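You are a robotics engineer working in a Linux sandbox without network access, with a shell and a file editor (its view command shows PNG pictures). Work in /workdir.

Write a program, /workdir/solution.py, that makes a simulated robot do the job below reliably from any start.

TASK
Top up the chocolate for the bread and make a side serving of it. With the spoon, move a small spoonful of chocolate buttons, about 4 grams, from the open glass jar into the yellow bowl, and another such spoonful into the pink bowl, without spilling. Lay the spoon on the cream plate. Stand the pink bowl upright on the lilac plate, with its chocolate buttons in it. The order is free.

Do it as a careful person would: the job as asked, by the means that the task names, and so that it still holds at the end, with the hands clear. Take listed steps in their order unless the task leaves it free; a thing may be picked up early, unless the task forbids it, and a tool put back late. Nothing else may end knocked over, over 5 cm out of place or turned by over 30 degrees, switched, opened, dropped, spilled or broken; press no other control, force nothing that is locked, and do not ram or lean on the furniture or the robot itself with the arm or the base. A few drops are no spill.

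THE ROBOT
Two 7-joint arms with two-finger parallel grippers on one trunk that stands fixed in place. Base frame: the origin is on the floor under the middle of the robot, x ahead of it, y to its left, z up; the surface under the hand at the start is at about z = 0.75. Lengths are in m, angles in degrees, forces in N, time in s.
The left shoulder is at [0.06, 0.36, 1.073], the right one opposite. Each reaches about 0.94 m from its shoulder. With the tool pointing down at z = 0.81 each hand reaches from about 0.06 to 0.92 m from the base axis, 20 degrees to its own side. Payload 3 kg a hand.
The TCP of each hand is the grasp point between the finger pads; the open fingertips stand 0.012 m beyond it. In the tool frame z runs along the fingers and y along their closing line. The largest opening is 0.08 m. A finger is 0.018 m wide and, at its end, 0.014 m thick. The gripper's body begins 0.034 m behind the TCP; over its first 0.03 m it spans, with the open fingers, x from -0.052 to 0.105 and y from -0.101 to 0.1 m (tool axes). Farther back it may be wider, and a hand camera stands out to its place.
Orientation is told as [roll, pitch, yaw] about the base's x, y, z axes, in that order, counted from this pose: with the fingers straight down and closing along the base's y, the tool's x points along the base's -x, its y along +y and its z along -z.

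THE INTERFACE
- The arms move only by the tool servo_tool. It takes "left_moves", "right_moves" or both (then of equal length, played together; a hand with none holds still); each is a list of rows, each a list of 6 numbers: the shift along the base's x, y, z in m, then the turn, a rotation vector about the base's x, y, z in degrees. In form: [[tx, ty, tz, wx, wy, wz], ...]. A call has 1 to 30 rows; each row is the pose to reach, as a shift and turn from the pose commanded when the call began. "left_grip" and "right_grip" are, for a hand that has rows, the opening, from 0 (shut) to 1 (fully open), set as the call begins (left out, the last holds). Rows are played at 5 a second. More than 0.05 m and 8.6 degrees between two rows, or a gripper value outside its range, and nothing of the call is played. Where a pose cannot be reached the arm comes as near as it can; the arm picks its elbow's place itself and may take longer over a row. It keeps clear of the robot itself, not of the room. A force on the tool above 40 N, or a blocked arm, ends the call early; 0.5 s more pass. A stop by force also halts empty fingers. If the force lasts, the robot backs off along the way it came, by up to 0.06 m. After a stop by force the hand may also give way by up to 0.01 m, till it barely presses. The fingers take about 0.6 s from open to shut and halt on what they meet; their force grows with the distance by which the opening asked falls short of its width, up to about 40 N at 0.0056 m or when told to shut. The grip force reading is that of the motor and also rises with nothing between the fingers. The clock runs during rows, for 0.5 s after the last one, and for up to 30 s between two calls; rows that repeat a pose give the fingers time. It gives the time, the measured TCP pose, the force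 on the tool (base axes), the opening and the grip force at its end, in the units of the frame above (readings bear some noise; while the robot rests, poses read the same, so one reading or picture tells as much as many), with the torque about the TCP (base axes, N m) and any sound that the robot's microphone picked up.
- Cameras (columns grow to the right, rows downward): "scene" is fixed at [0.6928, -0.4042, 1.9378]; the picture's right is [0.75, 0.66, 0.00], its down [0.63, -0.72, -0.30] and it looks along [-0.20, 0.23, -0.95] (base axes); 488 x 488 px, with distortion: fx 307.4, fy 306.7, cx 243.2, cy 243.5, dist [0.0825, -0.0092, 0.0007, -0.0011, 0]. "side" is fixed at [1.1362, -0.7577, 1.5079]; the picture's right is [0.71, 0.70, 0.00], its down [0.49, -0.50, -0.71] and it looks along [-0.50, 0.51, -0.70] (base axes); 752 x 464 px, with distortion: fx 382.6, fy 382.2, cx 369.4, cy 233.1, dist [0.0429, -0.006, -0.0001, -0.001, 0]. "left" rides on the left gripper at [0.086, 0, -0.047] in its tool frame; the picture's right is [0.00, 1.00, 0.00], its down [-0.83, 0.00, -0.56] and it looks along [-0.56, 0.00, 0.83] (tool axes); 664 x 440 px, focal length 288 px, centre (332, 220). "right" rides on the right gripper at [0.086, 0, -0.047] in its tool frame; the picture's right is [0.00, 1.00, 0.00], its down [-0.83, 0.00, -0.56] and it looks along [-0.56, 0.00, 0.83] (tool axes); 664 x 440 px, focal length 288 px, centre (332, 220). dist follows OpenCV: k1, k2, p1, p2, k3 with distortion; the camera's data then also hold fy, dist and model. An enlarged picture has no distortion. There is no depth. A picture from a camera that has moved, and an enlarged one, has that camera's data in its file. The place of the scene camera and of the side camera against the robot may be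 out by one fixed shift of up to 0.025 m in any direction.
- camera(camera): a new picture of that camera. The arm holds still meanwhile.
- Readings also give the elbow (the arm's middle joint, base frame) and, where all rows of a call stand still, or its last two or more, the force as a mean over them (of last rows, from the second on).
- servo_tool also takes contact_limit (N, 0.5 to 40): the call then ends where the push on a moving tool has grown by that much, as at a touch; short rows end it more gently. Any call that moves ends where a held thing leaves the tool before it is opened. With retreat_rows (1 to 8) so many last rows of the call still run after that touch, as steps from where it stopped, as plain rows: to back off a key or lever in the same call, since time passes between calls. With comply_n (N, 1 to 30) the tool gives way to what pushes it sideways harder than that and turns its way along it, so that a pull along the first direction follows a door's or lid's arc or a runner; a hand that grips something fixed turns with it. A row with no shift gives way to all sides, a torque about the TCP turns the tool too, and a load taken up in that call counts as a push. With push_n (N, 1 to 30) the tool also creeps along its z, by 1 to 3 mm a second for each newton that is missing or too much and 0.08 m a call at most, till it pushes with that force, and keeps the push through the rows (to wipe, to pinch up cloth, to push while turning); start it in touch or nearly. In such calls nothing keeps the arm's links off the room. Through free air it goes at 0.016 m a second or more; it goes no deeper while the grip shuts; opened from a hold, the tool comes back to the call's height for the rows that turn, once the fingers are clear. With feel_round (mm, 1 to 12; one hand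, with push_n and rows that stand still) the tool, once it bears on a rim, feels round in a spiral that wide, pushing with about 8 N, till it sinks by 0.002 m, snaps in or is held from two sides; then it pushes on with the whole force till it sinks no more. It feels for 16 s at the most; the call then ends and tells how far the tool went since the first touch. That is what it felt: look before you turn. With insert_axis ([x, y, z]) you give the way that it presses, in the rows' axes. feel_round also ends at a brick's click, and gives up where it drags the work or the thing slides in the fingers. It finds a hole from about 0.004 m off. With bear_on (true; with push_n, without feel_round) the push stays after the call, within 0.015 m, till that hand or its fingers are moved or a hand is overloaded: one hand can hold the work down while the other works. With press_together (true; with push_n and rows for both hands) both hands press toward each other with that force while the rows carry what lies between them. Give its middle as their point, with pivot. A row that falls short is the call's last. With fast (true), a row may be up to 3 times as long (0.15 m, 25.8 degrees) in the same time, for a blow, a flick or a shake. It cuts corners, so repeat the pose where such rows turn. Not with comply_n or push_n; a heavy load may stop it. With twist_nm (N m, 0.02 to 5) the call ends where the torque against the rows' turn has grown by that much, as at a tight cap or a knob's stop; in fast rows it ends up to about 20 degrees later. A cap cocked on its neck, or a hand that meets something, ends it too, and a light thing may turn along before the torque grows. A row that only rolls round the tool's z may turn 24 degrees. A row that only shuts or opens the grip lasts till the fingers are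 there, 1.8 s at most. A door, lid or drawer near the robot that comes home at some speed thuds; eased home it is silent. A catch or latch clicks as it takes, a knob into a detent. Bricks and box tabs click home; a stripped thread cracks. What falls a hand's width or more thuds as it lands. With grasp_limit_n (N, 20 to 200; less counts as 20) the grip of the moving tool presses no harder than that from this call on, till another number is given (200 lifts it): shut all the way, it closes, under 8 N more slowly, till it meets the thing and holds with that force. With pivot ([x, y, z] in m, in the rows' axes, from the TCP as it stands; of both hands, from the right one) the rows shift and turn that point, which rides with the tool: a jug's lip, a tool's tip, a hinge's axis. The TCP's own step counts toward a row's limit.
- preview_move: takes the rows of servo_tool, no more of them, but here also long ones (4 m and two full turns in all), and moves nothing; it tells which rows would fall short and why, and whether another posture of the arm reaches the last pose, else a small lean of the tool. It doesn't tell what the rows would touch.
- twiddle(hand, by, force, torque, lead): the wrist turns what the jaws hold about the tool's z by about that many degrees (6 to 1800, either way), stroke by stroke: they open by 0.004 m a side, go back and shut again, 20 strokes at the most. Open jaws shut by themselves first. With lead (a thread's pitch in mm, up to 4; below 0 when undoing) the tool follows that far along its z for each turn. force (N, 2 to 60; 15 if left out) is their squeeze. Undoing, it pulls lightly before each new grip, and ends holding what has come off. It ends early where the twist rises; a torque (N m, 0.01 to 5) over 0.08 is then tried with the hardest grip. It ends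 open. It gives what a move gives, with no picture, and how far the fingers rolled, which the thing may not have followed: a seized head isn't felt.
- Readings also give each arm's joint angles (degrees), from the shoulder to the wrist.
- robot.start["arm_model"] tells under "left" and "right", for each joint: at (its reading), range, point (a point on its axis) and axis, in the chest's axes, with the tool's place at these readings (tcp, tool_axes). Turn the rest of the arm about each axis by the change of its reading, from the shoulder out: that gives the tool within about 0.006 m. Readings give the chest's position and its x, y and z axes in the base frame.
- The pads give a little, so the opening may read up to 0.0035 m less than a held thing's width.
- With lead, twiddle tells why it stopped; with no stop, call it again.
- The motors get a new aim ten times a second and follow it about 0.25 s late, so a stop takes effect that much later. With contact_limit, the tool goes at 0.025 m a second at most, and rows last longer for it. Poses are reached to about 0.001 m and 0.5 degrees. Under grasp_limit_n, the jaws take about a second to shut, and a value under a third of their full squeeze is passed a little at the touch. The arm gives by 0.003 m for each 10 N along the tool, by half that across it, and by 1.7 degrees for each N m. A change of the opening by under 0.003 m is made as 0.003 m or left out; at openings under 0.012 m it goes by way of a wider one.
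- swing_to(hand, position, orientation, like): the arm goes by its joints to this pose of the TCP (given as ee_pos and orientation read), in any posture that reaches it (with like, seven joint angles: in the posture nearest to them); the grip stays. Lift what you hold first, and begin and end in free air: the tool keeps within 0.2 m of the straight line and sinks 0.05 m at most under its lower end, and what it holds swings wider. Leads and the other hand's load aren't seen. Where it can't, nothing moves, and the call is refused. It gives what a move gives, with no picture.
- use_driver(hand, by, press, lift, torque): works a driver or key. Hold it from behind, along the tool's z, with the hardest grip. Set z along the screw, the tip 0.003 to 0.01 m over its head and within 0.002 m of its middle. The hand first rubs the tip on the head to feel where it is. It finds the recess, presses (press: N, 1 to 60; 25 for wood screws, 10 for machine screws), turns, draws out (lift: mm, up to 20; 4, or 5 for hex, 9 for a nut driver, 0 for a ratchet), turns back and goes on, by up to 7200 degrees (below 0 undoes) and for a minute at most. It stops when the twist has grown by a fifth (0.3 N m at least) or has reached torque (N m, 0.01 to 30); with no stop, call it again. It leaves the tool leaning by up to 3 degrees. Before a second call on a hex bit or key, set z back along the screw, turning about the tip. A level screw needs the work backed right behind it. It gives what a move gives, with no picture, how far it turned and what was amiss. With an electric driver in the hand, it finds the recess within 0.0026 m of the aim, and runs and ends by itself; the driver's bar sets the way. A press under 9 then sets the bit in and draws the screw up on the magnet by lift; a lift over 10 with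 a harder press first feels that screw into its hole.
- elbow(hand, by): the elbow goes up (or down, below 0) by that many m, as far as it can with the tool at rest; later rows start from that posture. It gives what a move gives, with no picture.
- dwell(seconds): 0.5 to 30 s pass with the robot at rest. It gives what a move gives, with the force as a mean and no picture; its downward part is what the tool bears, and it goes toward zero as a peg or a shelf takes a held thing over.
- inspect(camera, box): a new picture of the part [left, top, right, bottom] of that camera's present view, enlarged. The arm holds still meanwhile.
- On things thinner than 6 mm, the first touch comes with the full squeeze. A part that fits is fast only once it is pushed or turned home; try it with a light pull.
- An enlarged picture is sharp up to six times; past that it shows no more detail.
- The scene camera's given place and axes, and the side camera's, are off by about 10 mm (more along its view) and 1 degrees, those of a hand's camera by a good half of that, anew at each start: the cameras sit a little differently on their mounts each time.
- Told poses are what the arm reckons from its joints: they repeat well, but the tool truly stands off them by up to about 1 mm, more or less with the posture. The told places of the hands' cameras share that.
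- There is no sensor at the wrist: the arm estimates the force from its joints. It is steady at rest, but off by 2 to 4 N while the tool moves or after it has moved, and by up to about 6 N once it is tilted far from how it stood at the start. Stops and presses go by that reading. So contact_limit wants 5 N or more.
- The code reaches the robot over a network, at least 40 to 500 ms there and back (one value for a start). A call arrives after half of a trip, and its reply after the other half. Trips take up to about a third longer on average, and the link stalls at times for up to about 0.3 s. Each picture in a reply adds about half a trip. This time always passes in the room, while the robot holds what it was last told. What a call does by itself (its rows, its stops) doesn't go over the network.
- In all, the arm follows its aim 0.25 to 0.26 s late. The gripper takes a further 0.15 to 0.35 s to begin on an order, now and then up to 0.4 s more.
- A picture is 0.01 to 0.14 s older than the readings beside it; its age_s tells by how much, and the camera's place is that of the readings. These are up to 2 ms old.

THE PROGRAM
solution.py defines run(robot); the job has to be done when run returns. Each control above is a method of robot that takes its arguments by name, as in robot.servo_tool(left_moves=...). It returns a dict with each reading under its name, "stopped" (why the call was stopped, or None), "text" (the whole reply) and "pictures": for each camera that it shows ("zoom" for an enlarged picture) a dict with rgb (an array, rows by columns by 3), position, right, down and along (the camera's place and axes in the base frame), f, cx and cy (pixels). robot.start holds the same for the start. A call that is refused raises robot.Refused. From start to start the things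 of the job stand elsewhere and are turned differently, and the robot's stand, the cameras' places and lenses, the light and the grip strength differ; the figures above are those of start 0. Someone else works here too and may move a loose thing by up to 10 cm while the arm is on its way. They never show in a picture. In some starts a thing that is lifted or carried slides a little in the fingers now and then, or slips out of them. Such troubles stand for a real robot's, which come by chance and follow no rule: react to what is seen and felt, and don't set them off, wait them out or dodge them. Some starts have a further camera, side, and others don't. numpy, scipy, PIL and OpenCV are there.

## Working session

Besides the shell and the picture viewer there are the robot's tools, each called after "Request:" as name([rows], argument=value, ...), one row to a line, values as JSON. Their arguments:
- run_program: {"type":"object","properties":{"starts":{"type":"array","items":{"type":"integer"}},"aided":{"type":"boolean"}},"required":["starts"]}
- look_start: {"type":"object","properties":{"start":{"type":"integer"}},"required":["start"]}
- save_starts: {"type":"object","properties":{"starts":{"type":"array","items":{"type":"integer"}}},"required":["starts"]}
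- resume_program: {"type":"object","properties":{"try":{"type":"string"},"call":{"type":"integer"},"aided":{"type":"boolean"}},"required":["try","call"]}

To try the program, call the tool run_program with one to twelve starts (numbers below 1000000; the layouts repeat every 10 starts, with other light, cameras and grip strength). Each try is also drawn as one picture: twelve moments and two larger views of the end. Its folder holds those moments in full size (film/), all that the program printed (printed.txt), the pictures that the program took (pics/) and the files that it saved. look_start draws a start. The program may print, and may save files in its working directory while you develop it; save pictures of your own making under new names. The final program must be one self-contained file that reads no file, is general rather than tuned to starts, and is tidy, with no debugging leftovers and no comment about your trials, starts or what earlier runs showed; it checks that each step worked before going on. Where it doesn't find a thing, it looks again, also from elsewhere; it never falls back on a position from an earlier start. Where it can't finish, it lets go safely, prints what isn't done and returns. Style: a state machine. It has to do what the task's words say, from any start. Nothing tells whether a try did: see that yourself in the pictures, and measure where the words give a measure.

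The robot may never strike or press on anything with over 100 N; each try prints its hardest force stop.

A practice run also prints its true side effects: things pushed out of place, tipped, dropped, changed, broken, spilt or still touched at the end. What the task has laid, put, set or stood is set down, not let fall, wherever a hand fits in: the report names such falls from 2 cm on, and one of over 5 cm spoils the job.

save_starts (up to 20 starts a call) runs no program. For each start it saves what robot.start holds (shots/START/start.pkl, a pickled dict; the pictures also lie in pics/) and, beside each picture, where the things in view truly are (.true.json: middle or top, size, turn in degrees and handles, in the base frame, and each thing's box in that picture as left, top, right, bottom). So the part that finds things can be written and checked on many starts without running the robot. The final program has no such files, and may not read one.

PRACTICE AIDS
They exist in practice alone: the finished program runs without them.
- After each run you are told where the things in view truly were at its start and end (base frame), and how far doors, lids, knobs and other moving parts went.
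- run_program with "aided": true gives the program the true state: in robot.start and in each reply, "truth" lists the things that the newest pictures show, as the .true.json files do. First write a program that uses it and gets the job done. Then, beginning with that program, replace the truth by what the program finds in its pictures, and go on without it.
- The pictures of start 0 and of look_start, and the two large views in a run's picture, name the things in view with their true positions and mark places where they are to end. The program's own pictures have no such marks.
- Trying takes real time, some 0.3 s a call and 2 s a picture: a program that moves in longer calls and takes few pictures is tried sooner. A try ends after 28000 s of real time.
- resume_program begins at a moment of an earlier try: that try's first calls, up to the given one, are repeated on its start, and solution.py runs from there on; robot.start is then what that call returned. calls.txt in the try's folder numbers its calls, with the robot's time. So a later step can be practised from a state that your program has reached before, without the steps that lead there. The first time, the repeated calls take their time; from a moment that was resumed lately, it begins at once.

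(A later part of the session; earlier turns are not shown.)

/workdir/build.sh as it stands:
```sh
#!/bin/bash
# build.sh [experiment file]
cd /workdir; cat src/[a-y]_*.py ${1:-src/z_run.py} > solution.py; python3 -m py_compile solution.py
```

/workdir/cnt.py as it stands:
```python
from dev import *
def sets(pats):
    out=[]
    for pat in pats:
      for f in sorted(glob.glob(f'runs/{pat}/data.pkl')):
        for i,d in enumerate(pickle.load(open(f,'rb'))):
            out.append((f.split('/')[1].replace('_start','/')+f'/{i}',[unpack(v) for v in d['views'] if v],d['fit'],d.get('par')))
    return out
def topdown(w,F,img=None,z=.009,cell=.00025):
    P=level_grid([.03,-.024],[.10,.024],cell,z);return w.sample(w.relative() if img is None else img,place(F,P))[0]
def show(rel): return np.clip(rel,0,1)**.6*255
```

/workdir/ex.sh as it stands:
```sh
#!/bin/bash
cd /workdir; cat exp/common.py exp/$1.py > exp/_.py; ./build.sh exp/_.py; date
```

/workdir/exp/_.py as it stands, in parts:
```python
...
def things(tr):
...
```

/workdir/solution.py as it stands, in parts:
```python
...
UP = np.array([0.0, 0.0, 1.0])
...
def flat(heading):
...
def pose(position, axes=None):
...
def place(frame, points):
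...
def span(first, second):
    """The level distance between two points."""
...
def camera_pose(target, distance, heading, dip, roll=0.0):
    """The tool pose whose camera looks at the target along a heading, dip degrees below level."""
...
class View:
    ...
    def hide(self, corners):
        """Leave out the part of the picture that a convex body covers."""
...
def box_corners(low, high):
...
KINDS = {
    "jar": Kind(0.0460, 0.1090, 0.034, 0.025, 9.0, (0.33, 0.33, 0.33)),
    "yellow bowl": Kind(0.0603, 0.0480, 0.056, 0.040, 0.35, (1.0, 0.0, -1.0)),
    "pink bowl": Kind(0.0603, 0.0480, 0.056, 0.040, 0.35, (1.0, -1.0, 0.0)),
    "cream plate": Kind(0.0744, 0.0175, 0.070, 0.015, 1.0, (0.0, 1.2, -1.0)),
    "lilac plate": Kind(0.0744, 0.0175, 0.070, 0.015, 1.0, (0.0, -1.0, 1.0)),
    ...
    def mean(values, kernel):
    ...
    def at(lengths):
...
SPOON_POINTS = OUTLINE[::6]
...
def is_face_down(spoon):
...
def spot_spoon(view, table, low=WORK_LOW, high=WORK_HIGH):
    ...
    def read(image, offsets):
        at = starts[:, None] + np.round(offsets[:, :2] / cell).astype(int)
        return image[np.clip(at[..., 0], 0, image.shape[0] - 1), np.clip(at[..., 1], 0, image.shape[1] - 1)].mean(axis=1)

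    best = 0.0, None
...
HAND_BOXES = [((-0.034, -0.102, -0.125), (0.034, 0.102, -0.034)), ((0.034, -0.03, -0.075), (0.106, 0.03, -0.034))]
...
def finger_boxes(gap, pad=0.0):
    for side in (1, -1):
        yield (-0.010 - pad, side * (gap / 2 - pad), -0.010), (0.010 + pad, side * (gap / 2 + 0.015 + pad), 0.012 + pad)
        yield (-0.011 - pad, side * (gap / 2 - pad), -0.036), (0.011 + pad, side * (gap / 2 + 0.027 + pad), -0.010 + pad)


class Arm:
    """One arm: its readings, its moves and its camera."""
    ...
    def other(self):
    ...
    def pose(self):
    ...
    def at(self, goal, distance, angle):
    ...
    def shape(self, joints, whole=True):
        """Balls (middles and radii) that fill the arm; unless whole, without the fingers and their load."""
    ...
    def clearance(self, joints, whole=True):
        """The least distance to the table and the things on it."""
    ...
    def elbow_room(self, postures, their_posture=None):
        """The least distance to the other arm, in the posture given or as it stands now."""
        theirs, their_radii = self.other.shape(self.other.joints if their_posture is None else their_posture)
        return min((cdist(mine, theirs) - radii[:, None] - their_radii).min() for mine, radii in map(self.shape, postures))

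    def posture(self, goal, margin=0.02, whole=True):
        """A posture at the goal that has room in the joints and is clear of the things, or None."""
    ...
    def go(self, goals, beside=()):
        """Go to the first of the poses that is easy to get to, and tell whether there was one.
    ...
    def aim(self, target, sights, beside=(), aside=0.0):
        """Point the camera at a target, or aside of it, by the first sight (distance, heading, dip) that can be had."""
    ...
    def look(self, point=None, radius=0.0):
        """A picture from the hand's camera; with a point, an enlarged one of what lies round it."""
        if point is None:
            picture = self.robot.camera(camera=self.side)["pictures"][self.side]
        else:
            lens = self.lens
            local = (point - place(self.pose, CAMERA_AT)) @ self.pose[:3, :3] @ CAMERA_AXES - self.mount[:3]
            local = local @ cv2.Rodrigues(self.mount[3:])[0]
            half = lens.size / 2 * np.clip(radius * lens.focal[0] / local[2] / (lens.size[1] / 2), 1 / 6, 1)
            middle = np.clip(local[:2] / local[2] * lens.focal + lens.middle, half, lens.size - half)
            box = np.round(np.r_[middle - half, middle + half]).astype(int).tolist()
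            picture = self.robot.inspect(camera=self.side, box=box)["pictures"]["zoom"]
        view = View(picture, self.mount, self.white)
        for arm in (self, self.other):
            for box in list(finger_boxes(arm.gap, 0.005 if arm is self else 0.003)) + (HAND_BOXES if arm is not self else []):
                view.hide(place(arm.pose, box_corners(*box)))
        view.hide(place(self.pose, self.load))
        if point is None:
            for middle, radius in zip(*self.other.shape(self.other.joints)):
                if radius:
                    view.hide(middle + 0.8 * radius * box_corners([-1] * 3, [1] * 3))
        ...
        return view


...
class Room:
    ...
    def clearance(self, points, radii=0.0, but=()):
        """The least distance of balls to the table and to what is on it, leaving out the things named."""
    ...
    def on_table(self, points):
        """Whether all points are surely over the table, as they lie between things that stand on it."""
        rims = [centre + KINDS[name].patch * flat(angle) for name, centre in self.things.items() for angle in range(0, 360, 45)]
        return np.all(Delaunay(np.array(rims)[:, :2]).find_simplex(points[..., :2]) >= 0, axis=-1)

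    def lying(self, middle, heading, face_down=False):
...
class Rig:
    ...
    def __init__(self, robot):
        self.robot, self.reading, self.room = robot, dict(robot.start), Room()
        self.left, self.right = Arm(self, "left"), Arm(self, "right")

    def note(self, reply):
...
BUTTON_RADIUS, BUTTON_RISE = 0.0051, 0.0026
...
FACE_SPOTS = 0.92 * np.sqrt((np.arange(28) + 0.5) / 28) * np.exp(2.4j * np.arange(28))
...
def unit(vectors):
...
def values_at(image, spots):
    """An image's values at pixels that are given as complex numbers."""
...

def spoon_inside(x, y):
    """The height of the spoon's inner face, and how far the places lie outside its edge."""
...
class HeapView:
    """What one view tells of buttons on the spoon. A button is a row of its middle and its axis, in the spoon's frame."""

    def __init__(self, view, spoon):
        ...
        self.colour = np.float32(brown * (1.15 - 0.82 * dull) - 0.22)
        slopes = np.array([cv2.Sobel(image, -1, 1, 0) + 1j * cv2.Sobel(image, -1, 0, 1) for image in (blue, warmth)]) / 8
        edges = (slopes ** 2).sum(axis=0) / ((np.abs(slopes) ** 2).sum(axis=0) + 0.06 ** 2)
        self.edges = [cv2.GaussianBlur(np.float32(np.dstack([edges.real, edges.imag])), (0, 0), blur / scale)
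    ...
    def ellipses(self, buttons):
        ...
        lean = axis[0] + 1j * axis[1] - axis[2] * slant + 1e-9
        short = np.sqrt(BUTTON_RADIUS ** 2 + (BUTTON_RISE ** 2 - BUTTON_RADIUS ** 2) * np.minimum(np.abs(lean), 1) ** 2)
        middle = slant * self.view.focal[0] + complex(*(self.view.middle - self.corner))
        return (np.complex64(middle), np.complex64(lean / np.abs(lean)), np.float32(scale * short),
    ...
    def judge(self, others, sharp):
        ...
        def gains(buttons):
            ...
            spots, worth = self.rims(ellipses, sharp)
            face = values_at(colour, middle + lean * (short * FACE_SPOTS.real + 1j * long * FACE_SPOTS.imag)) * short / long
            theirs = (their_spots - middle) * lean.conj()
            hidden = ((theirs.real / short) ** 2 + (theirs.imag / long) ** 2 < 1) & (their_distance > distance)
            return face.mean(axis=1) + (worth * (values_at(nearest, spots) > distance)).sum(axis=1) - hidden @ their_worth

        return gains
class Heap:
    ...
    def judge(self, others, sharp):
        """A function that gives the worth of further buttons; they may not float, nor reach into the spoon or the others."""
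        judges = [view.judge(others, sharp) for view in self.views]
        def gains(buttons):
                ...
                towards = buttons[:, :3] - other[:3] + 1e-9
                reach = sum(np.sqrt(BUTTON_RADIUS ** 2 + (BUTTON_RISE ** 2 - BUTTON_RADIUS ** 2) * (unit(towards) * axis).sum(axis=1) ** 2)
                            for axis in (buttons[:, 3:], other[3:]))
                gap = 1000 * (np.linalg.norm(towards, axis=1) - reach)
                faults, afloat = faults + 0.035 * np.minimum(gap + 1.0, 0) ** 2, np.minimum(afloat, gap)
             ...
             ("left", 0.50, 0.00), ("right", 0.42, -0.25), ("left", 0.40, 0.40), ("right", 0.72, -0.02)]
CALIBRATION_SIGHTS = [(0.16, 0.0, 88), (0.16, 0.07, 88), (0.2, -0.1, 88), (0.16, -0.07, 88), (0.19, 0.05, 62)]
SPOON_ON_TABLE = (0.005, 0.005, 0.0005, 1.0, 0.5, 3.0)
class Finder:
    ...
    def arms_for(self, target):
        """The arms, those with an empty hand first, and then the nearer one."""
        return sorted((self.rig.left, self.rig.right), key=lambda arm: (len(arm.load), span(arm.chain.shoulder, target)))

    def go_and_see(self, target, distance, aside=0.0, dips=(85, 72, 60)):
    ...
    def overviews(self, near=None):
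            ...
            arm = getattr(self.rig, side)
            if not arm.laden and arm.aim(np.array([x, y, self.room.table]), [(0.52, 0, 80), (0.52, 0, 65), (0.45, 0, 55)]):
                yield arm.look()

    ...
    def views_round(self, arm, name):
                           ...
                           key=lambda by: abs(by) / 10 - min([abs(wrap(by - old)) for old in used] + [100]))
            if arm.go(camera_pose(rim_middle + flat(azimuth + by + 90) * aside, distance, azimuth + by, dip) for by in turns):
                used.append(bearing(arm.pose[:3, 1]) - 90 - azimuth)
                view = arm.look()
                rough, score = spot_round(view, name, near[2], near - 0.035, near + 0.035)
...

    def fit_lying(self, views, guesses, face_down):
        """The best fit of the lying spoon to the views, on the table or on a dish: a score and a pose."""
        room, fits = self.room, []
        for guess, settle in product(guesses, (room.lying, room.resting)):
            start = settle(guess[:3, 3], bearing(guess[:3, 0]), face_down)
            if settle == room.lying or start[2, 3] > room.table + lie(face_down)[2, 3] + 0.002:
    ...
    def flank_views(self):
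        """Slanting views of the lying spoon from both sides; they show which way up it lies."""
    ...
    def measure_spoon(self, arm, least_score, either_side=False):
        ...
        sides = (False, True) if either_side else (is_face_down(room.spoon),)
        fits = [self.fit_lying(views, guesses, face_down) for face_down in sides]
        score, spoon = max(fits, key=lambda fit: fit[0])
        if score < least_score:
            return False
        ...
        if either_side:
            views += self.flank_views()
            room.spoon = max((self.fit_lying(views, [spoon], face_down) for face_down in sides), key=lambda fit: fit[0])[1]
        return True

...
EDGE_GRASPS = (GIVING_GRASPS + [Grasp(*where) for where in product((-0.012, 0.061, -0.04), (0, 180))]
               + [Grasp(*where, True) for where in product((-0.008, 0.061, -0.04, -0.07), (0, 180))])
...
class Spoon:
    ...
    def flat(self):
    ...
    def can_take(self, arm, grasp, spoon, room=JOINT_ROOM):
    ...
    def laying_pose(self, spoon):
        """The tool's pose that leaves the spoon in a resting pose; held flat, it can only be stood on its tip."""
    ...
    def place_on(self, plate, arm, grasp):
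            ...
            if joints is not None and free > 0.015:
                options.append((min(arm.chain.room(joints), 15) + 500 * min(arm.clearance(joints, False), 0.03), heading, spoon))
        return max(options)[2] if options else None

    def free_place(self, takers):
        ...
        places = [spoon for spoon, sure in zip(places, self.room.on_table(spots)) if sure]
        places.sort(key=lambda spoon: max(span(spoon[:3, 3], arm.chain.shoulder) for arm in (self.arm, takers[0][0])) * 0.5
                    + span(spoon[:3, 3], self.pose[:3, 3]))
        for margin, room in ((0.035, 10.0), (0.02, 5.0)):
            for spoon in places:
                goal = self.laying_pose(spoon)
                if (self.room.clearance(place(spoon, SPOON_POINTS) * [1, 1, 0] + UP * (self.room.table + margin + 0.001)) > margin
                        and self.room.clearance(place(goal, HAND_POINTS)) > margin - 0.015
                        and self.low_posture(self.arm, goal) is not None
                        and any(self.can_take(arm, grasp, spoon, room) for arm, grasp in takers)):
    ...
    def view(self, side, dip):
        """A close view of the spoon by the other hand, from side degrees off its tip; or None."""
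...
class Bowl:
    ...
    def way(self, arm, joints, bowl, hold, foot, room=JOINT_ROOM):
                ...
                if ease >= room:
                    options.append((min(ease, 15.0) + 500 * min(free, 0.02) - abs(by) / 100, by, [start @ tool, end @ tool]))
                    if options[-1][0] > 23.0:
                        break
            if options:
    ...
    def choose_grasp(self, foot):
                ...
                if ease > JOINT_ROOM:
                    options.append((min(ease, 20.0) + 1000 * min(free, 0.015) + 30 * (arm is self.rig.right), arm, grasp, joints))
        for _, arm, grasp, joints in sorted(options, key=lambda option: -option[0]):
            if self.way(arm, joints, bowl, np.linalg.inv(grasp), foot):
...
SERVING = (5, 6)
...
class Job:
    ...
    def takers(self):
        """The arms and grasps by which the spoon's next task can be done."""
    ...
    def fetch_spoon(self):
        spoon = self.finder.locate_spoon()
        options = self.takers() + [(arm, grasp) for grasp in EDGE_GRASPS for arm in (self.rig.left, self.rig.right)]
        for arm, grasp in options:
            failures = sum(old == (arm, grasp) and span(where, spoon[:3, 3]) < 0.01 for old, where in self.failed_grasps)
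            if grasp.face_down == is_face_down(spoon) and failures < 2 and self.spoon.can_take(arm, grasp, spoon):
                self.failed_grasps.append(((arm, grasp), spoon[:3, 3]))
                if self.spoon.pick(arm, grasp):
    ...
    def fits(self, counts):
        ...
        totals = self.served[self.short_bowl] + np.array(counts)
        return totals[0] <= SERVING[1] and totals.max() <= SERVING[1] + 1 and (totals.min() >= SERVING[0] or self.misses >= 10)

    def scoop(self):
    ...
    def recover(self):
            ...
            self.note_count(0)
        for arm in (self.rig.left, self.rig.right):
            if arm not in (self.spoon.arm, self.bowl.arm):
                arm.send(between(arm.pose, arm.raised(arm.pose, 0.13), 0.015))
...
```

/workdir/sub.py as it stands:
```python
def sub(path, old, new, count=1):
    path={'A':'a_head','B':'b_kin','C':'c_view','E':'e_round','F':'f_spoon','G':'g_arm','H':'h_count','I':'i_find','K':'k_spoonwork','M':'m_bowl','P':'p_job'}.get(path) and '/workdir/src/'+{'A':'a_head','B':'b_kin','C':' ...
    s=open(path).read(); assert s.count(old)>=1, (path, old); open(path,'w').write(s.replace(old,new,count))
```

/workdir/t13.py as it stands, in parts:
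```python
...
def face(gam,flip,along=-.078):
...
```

```bash
cd /workdir && python - <<'E'
from sub import sub
sub('F','''        at = starts[:, None] + np.round(offsets[:, :2] / cell).astype(int)
        return image[np.clip(at[..., 0], 0, image.shape[0] - 1), np.clip(at[..., 1], 0, image.shape[1] - 1)].mean(axis=1)
''','''        at = np.clip(starts[:, None] + np.round(offsets[:, :2] / cell).astype(int), 0, np.array(image.shape) - 1)
        return image[at[..., 0], at[..., 1]].mean(axis=1)
''')
sub('G','''    for side in (1, -1):
        yield (-0.010 - pad, side * (gap / 2 - pad), -0.010), (0.010 + pad, side * (gap / 2 + 0.015 + pad), 0.012 + pad)
        yield (-0.011 - pad, side * (gap / 2 - pad), -0.036), (0.011 + pad, side * (gap / 2 + 0.027 + pad), -0.010 + pad)
''','''    """Boxes round the fingers' tips and roots, in the tool's frame."""
    return [((-half - pad, side * (gap / 2 - pad), back), (half + pad, side * (gap / 2 + thick + pad), front + pad))
            for side in (1, -1)
            for half, thick, back, front in ((0.010, 0.015, -0.010, 0.012), (0.011, 0.027, -0.036, -0.010))]
''')
sub('G','''        return min((cdist(mine, theirs) - radii[:, None] - their_radii).min() for mine, radii in map(self.shape, postures))
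''','''        return min((cdist(mine, theirs) - radii[:, None] - their_radii).min()
                   for mine, radii in map(self.shape, postures))
''')
sub('G','''        for arm in (self, self.other):
            for box in list(finger_boxes(arm.gap, 0.005 if arm is self else 0.003)) + (HAND_BOXES if arm is not self else []):
                view.hide(place(arm.pose, box_corners(*box)))
''','''        for box in finger_boxes(self.gap, 0.005):
            view.hide(place(self.pose, box_corners(*box)))
        for box in finger_boxes(self.other.gap, 0.003) + HAND_BOXES:
            view.hide(place(self.other.pose, box_corners(*box)))
''')
sub('G','''        rims = [centre + KINDS[name].patch * flat(angle) for name, centre in self.things.items() for angle in range(0, 360, 45)]
''','''        rims = [centre + KINDS[name].patch * flat(angle)
                for name, centre in self.things.items() for angle in range(0, 360, 45)]
''')
sub('H','''    """What one view tells of buttons on the spoon. A button is a row of its middle and its axis, in the spoon's frame."""''',
'''    """What one view tells of buttons on the spoon. A button is a row: its middle and axis, in the spoon's frame."""''')
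sub('H','''        slopes = np.array([cv2.Sobel(image, -1, 1, 0) + 1j * cv2.Sobel(image, -1, 0, 1) for image in (blue, warmth)]) / 8
''','''        slopes = np.array([cv2.Sobel(part, -1, 1, 0) + 1j * cv2.Sobel(part, -1, 0, 1) for part in (blue, warmth)]) / 8
''')
sub('H','''            face = values_at(colour, middle + lean * (short * FACE_SPOTS.real + 1j * long * FACE_SPOTS.imag)) * short / long
''','''            face = values_at(colour, middle + lean * (short * FACE_SPOTS.real + 1j * long * FACE_SPOTS.imag))
            rim = worth * (values_at(nearest, spots) > distance)
''')
sub('H','''            return face.mean(axis=1) + (worth * (values_at(nearest, spots) > distance)).sum(axis=1) - hidden @ their_worth
''','''            return (face * short / long).mean(axis=1) + rim.sum(axis=1) - hidden @ their_worth
''')
sub('H','''        """A function that gives the worth of further buttons; they may not float, nor reach into the spoon or the others."""''',
'''        """A function that gives the worth of further buttons; they may neither float nor reach into anything."""''')
sub('H','''                reach = sum(np.sqrt(BUTTON_RADIUS ** 2 + (BUTTON_RISE ** 2 - BUTTON_RADIUS ** 2) * (unit(towards) * axis).sum(axis=1) ** 2)
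                            for axis in (buttons[:, 3:], other[3:]))
''','''                reach = sum(button_reach((unit(towards) * axis).sum(axis=1)) for axis in (buttons[:, 3:], other[3:]))
''')
sub('H','''        short = np.sqrt(BUTTON_RADIUS ** 2 + (BUTTON_RISE ** 2 - BUTTON_RADIUS ** 2) * np.minimum(np.abs(lean), 1) ** 2)
''','''        short = button_reach(np.minimum(np.abs(lean), 1))
''')
sub('H','''def spoon_inside(x, y):''','''def button_reach(cosine):
    """How far a button reaches from its middle, in a direction that has this cosine with its axis."""
    return np.sqrt(BUTTON_RADIUS ** 2 + (BUTTON_RISE ** 2 - BUTTON_RADIUS ** 2) * cosine ** 2)


def spoon_inside(x, y):''')
sub('I','''        return sorted((self.rig.left, self.rig.right), key=lambda arm: (len(arm.load), span(arm.chain.shoulder, target)))
''','''        return sorted(self.rig.arms, key=lambda arm: (len(arm.load), span(arm.chain.shoulder, target)))
''')
sub('G','''        self.left, self.right = Arm(self, "left"), Arm(self, "right")
''','''        self.arms = self.left, self.right = Arm(self, "left"), Arm(self, "right")
''')
sub('I','''            if not arm.laden and arm.aim(np.array([x, y, self.room.table]), [(0.52, 0, 80), (0.52, 0, 65), (0.45, 0, 55)]):
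''','''            if not arm.laden and arm.aim(np.array([x, y, self.room.table]), OVERVIEW_SIGHTS):
''')
sub('I','''CALIBRATION_SIGHTS =''','''OVERVIEW_SIGHTS = [(0.52, 0, 80), (0.52, 0, 65), (0.45, 0, 55)]
CALIBRATION_SIGHTS =''')
sub('I','''            if arm.go(camera_pose(rim_middle + flat(azimuth + by + 90) * aside, distance, azimuth + by, dip) for by in turns):
''','''            if arm.go(camera_pose(rim_middle + flat(azimuth + by + 90) * aside, distance, azimuth + by, dip)
                      for by in turns):
''')
sub('I','''    def fit_lying(self, views, guesses, face_down):
        """The best fit of the lying spoon to the views, on the table or on a dish: a score and a pose."""
        room, fits = self.room, []
        for guess, settle in product(guesses, (room.lying, room.resting)):
''','''    def fit_lying(self, views, guesses, sides):
        """The best fit of the lying spoon to the views, on the table or on a dish: a score and a pose."""
        room, fits = self.room, []
        for guess, face_down, settle in product(guesses, sides, (room.lying, room.resting)):
''')
sub('I','''        fits = [self.fit_lying(views, guesses, face_down) for face_down in sides]
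        score, spoon = max(fits, key=lambda fit: fit[0])
''','''        score, spoon = self.fit_lying(views, guesses, sides)
''')
sub('I','''            views += self.flank_views()
            room.spoon = max((self.fit_lying(views, [spoon], face_down) for face_down in sides), key=lambda fit: fit[0])[1]
''','''            _, room.spoon = self.fit_lying(views + self.flank_views(), [spoon], sides)
''')
sub('K','''                options.append((min(arm.chain.room(joints), 15) + 500 * min(arm.clearance(joints, False), 0.03), heading, spoon))
''','''                merit = min(arm.chain.room(joints), 15) + 500 * min(arm.clearance(joints, False), 0.03)
                options.append((merit, heading, spoon))
''')
sub('K','''        places.sort(key=lambda spoon: max(span(spoon[:3, 3], arm.chain.shoulder) for arm in (self.arm, takers[0][0])) * 0.5
                    + span(spoon[:3, 3], self.pose[:3, 3]))
''','''        shoulders = [arm.chain.shoulder for arm in (self.arm, takers[0][0])]
        places.sort(key=lambda spoon: 0.5 * max(span(spoon[:3, 3], shoulder) for shoulder in shoulders)
                    + span(spoon[:3, 3], self.pose[:3, 3]))
''')
sub('K','''                goal = self.laying_pose(spoon)
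                if (self.room.clearance(place(spoon, SPOON_POINTS) * [1, 1, 0] + UP * (self.room.table + margin + 0.001)) > margin
''','''                goal = self.laying_pose(spoon)
                outline = place(spoon, SPOON_POINTS) * [1, 1, 0] + UP * (self.room.table + margin + 0.001)
                if (self.room.clearance(outline) > margin
''')
sub('M','''                    options.append((min(ease, 15.0) + 500 * min(free, 0.02) - abs(by) / 100, by, [start @ tool, end @ tool]))
                    if options[-1][0] > 23.0:
''','''                    merit = min(ease, 15.0) + 500 * min(free, 0.02) - abs(by) / 100
                    options.append((merit, by, [start @ tool, end @ tool]))
                    if merit > 23.0:
''')
sub('M','''                    options.append((min(ease, 20.0) + 1000 * min(free, 0.015) + 30 * (arm is self.rig.right), arm, grasp, joints))
''','''                    merit = min(ease, 20.0) + 1000 * min(free, 0.015) + 30 * (arm is self.rig.right)
                    options.append((merit, arm, grasp, joints))
''')
sub('P','''        options = self.takers() + [(arm, grasp) for grasp in EDGE_GRASPS for arm in (self.rig.left, self.rig.right)]
        for arm, grasp in options:
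            failures = sum(old == (arm, grasp) and span(where, spoon[:3, 3]) < 0.01 for old, where in self.failed_grasps)
            if grasp.face_down == is_face_down(spoon) and failures < 2 and self.spoon.can_take(arm, grasp, spoon):
''','''        failed = [old for old, where in self.failed_grasps if span(where, spoon[:3, 3]) < 0.01]
        for arm, grasp in self.takers() + [(arm, grasp) for grasp in EDGE_GRASPS for arm in self.rig.arms]:
            fitting = grasp.face_down == is_face_down(spoon) and failed.count((arm, grasp)) < 2
            if fitting and self.spoon.can_take(arm, grasp, spoon):
''')
sub('P','''        return totals[0] <= SERVING[1] and totals.max() <= SERVING[1] + 1 and (totals.min() >= SERVING[0] or self.misses >= 10)
''','''        too_many = totals[0] > SERVING[1] or totals.max() > SERVING[1] + 1
        return not too_many and (totals.min() >= SERVING[0] or self.misses >= 10)
''')
sub('P','''        for arm in (self.rig.left, self.rig.right):
            if arm not in''','''        for arm in self.rig.arms:
            if arm not in''')
E
./build.sh; awk 'length>120{print FILENAME": "FNR}' solution.py; python -m pyflakes solution.py 2>&1 | head; OMP_NUM_THREADS=1 python t19.py | head -2 | cut -c1-200; cat evalc.py | head -30; cat t8.py | head -30
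```

```text
python3.13: No module named pyflakes
good 65 [0.3, 0.32, 0.35, 0.49, 0.49, 0.5, 0.53, 0.59, 0.64, 0.66, 0.67, 0.67, 0.67, 0.69, 0.7, 0.71, 0.73, 0.73, 0.75, 0.78, 0.8, 0.83, 0.85, 0.85, 0.86] 
bad [0.55, 0.47, 0.33, 0.31, 0.29, 0.28, 0.27, 0.25, 0.22, 0.2, 0.2, 0.16, 0.14, 0.13, 0.12, 0.12, 0.06, 0.03, -0.01] 
import sys,os
from cnt import *
from labels import label
from multiprocessing import Pool
import time
def variant(edits):
    s=open('src/h_count.py').read()
    for a,b in edits:
        assert a in s,a;s=s.replace(a,b)
    import dev;G=dict(dev.__dict__);exec(s,G);return G
def one(f,edits=(),only=None):
    out=[];G=variant(edits)
    for n,V,F,par in sets([f]):
        if len(V)==5: V=V[1:4]
        if len(V)<2 or (only and not only(n)): continue
        t=time.process_time();h=G['Heap'](V,F);c=h.counts()[0];ws=sorted(w for w,_ in h.best.values());m=ws[-1]-ws[-2];out.append((n,par,c,m,h.best,time.process_time()-t))
    return out
def runs(pats): return [f.split('/')[1] for p in pats for f in sorted(glob.glob(f'runs/{p}/data.pkl'))]
if __name__=='__main__':
    R=sum(Pool(2).map(one,runs(sys.argv[1:]),1),[]);pickle.dump(R,open('counts.pkl','wb'))
    print('; '.join(f"{n} {label(n)}>{c} m{m:.2f}"+(' XX' if label(n) not in(None,c) else '') for n,par,c,m,b,t in R if (label(n) is None and c) or (label(n) is not None and (c!=label(n) or m<.12))))
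    print(sum(label(r[0]) is not None for r in R),'time',np.mean([r[5] for r in R]),max(r[5] for r in R))
from fake import *
import time
from multiprocessing import Pool
def job_for(n):
    job=Job(Fake(n));T=truth(n);room=job.room
    for k,N in NM.items(): room.things[N]=np.array([*T[k]['centre'][:2],.75])
    room.spoon=pose([*T['spoon']['centre'][:2],.75],turn('z',T['spoon']['yaw']))
    s=10+n
    wh={k:View(loadpic(f'runs/007_start{s}/pics/000_{k}')).white for k in('left','right')}
    for f in [f[:-4] for f in sorted(glob.glob(f'runs/007_start{s}/pics/*.png'))]:
        k=f.split('_')[-1]
        if k in wh and '/000_' not in f: room.note_ground(handview(loadpic(f),None,wh[k]))
    return job
def hold(job,arm,g):
    job.spoon.note_hold(arm,g,np.linalg.inv(grasp_pose(g)));job.room.spoon=None
def one(n,k=0):
    job=job_for(n);sp=job.spoon;room=job.room;L,R=job.rig.left,job.rig.right;o=[n];t=time.process_time()
    Arm.look=lambda *a:1;Finder.doubts=lambda *a:False;Finder.measure=lambda *a:True;Spoon.check_grip=lambda s:None;Spoon.check_seat=lambda s:None;import dev;dev.fills=lambda *a:True
    ap=Spoon.approach
    def approach(s,name,stroke,exactly):
        h=ap(s,name,stroke,exactly);o.append('%s%d/%d'%(name[0],h,s.ease(s.poses(stroke,room.things[name],h))));return h
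    sp.approach=lambda *a,**k:approach(sp,*a,**k)
    def views():
        sp.show();o.append('v'+''.join('+' if sp.view(*s) else '-' for s in((-65, 62), (0, 72), (65, 62))))
    try:
        S=room.spoon
        o+=[''.join(a.side[0] if sp.can_take(a,g,S) else '-' for g in EDGE_GRASPS for a in(L,R))]
        if not any(sp.can_take(a,g,S) for a,g in job.takers()):
            arm,g=next((a,g) for g in EDGE_GRASPS for a in(L,R) if sp.can_take(a,g,S));hold(job,arm,g)
            f=sp.free_place(job.takers());o+=['free',None if f is None else (f[:2,3].round(2).tolist(),round(bearing(f[:3,0])))]
```

```bash
cd /workdir && rm -rf src_v5 && cp -r src src_v5 && ./ex.sh full && OMP_NUM_THREADS=1 python evalc.py '026_start13*' 2>&1 | tail -2 | cut -c1-600
```

```text
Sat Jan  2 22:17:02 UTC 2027
026/130/1 None>8 m0.01; 026/130/2 None>4 m0.17; 026/130/3 None>5 m0.11; 026/130/5 None>3 m0.18; 026/130/6 None>4 m0.10; 026/130/7 None>6 m0.14; 026/131/1 None>8 m0.09; 026/131/2 None>6 m0.11; 026/131/4 None>1 m0.20; 026/131/5 None>7 m0.16; 026/131/6 None>7 m0.12; 026/131/7 None>5 m0.16; 026/132/1 None>6 m0.07; 026/132/3 None>3 m0.13; 026/132/4 None>4 m0.13; 026/132/5 None>6 m0.09; 026/133/1 None>8 m0.06; 026/133/2 None>3 m0.11; 026/133/3 None>4 m0.16; 026/133/4 None>5 m0.12; 026/133/6 None>5 m0.07; 026/134/1 None>6 m0.10; 026/134/3 None>3 m0.17; 026/134/4 None>7 m0.15; 026/134/5 None>9 m0.12; 
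0 time 2.9679177061111113 8.378318980999993
```

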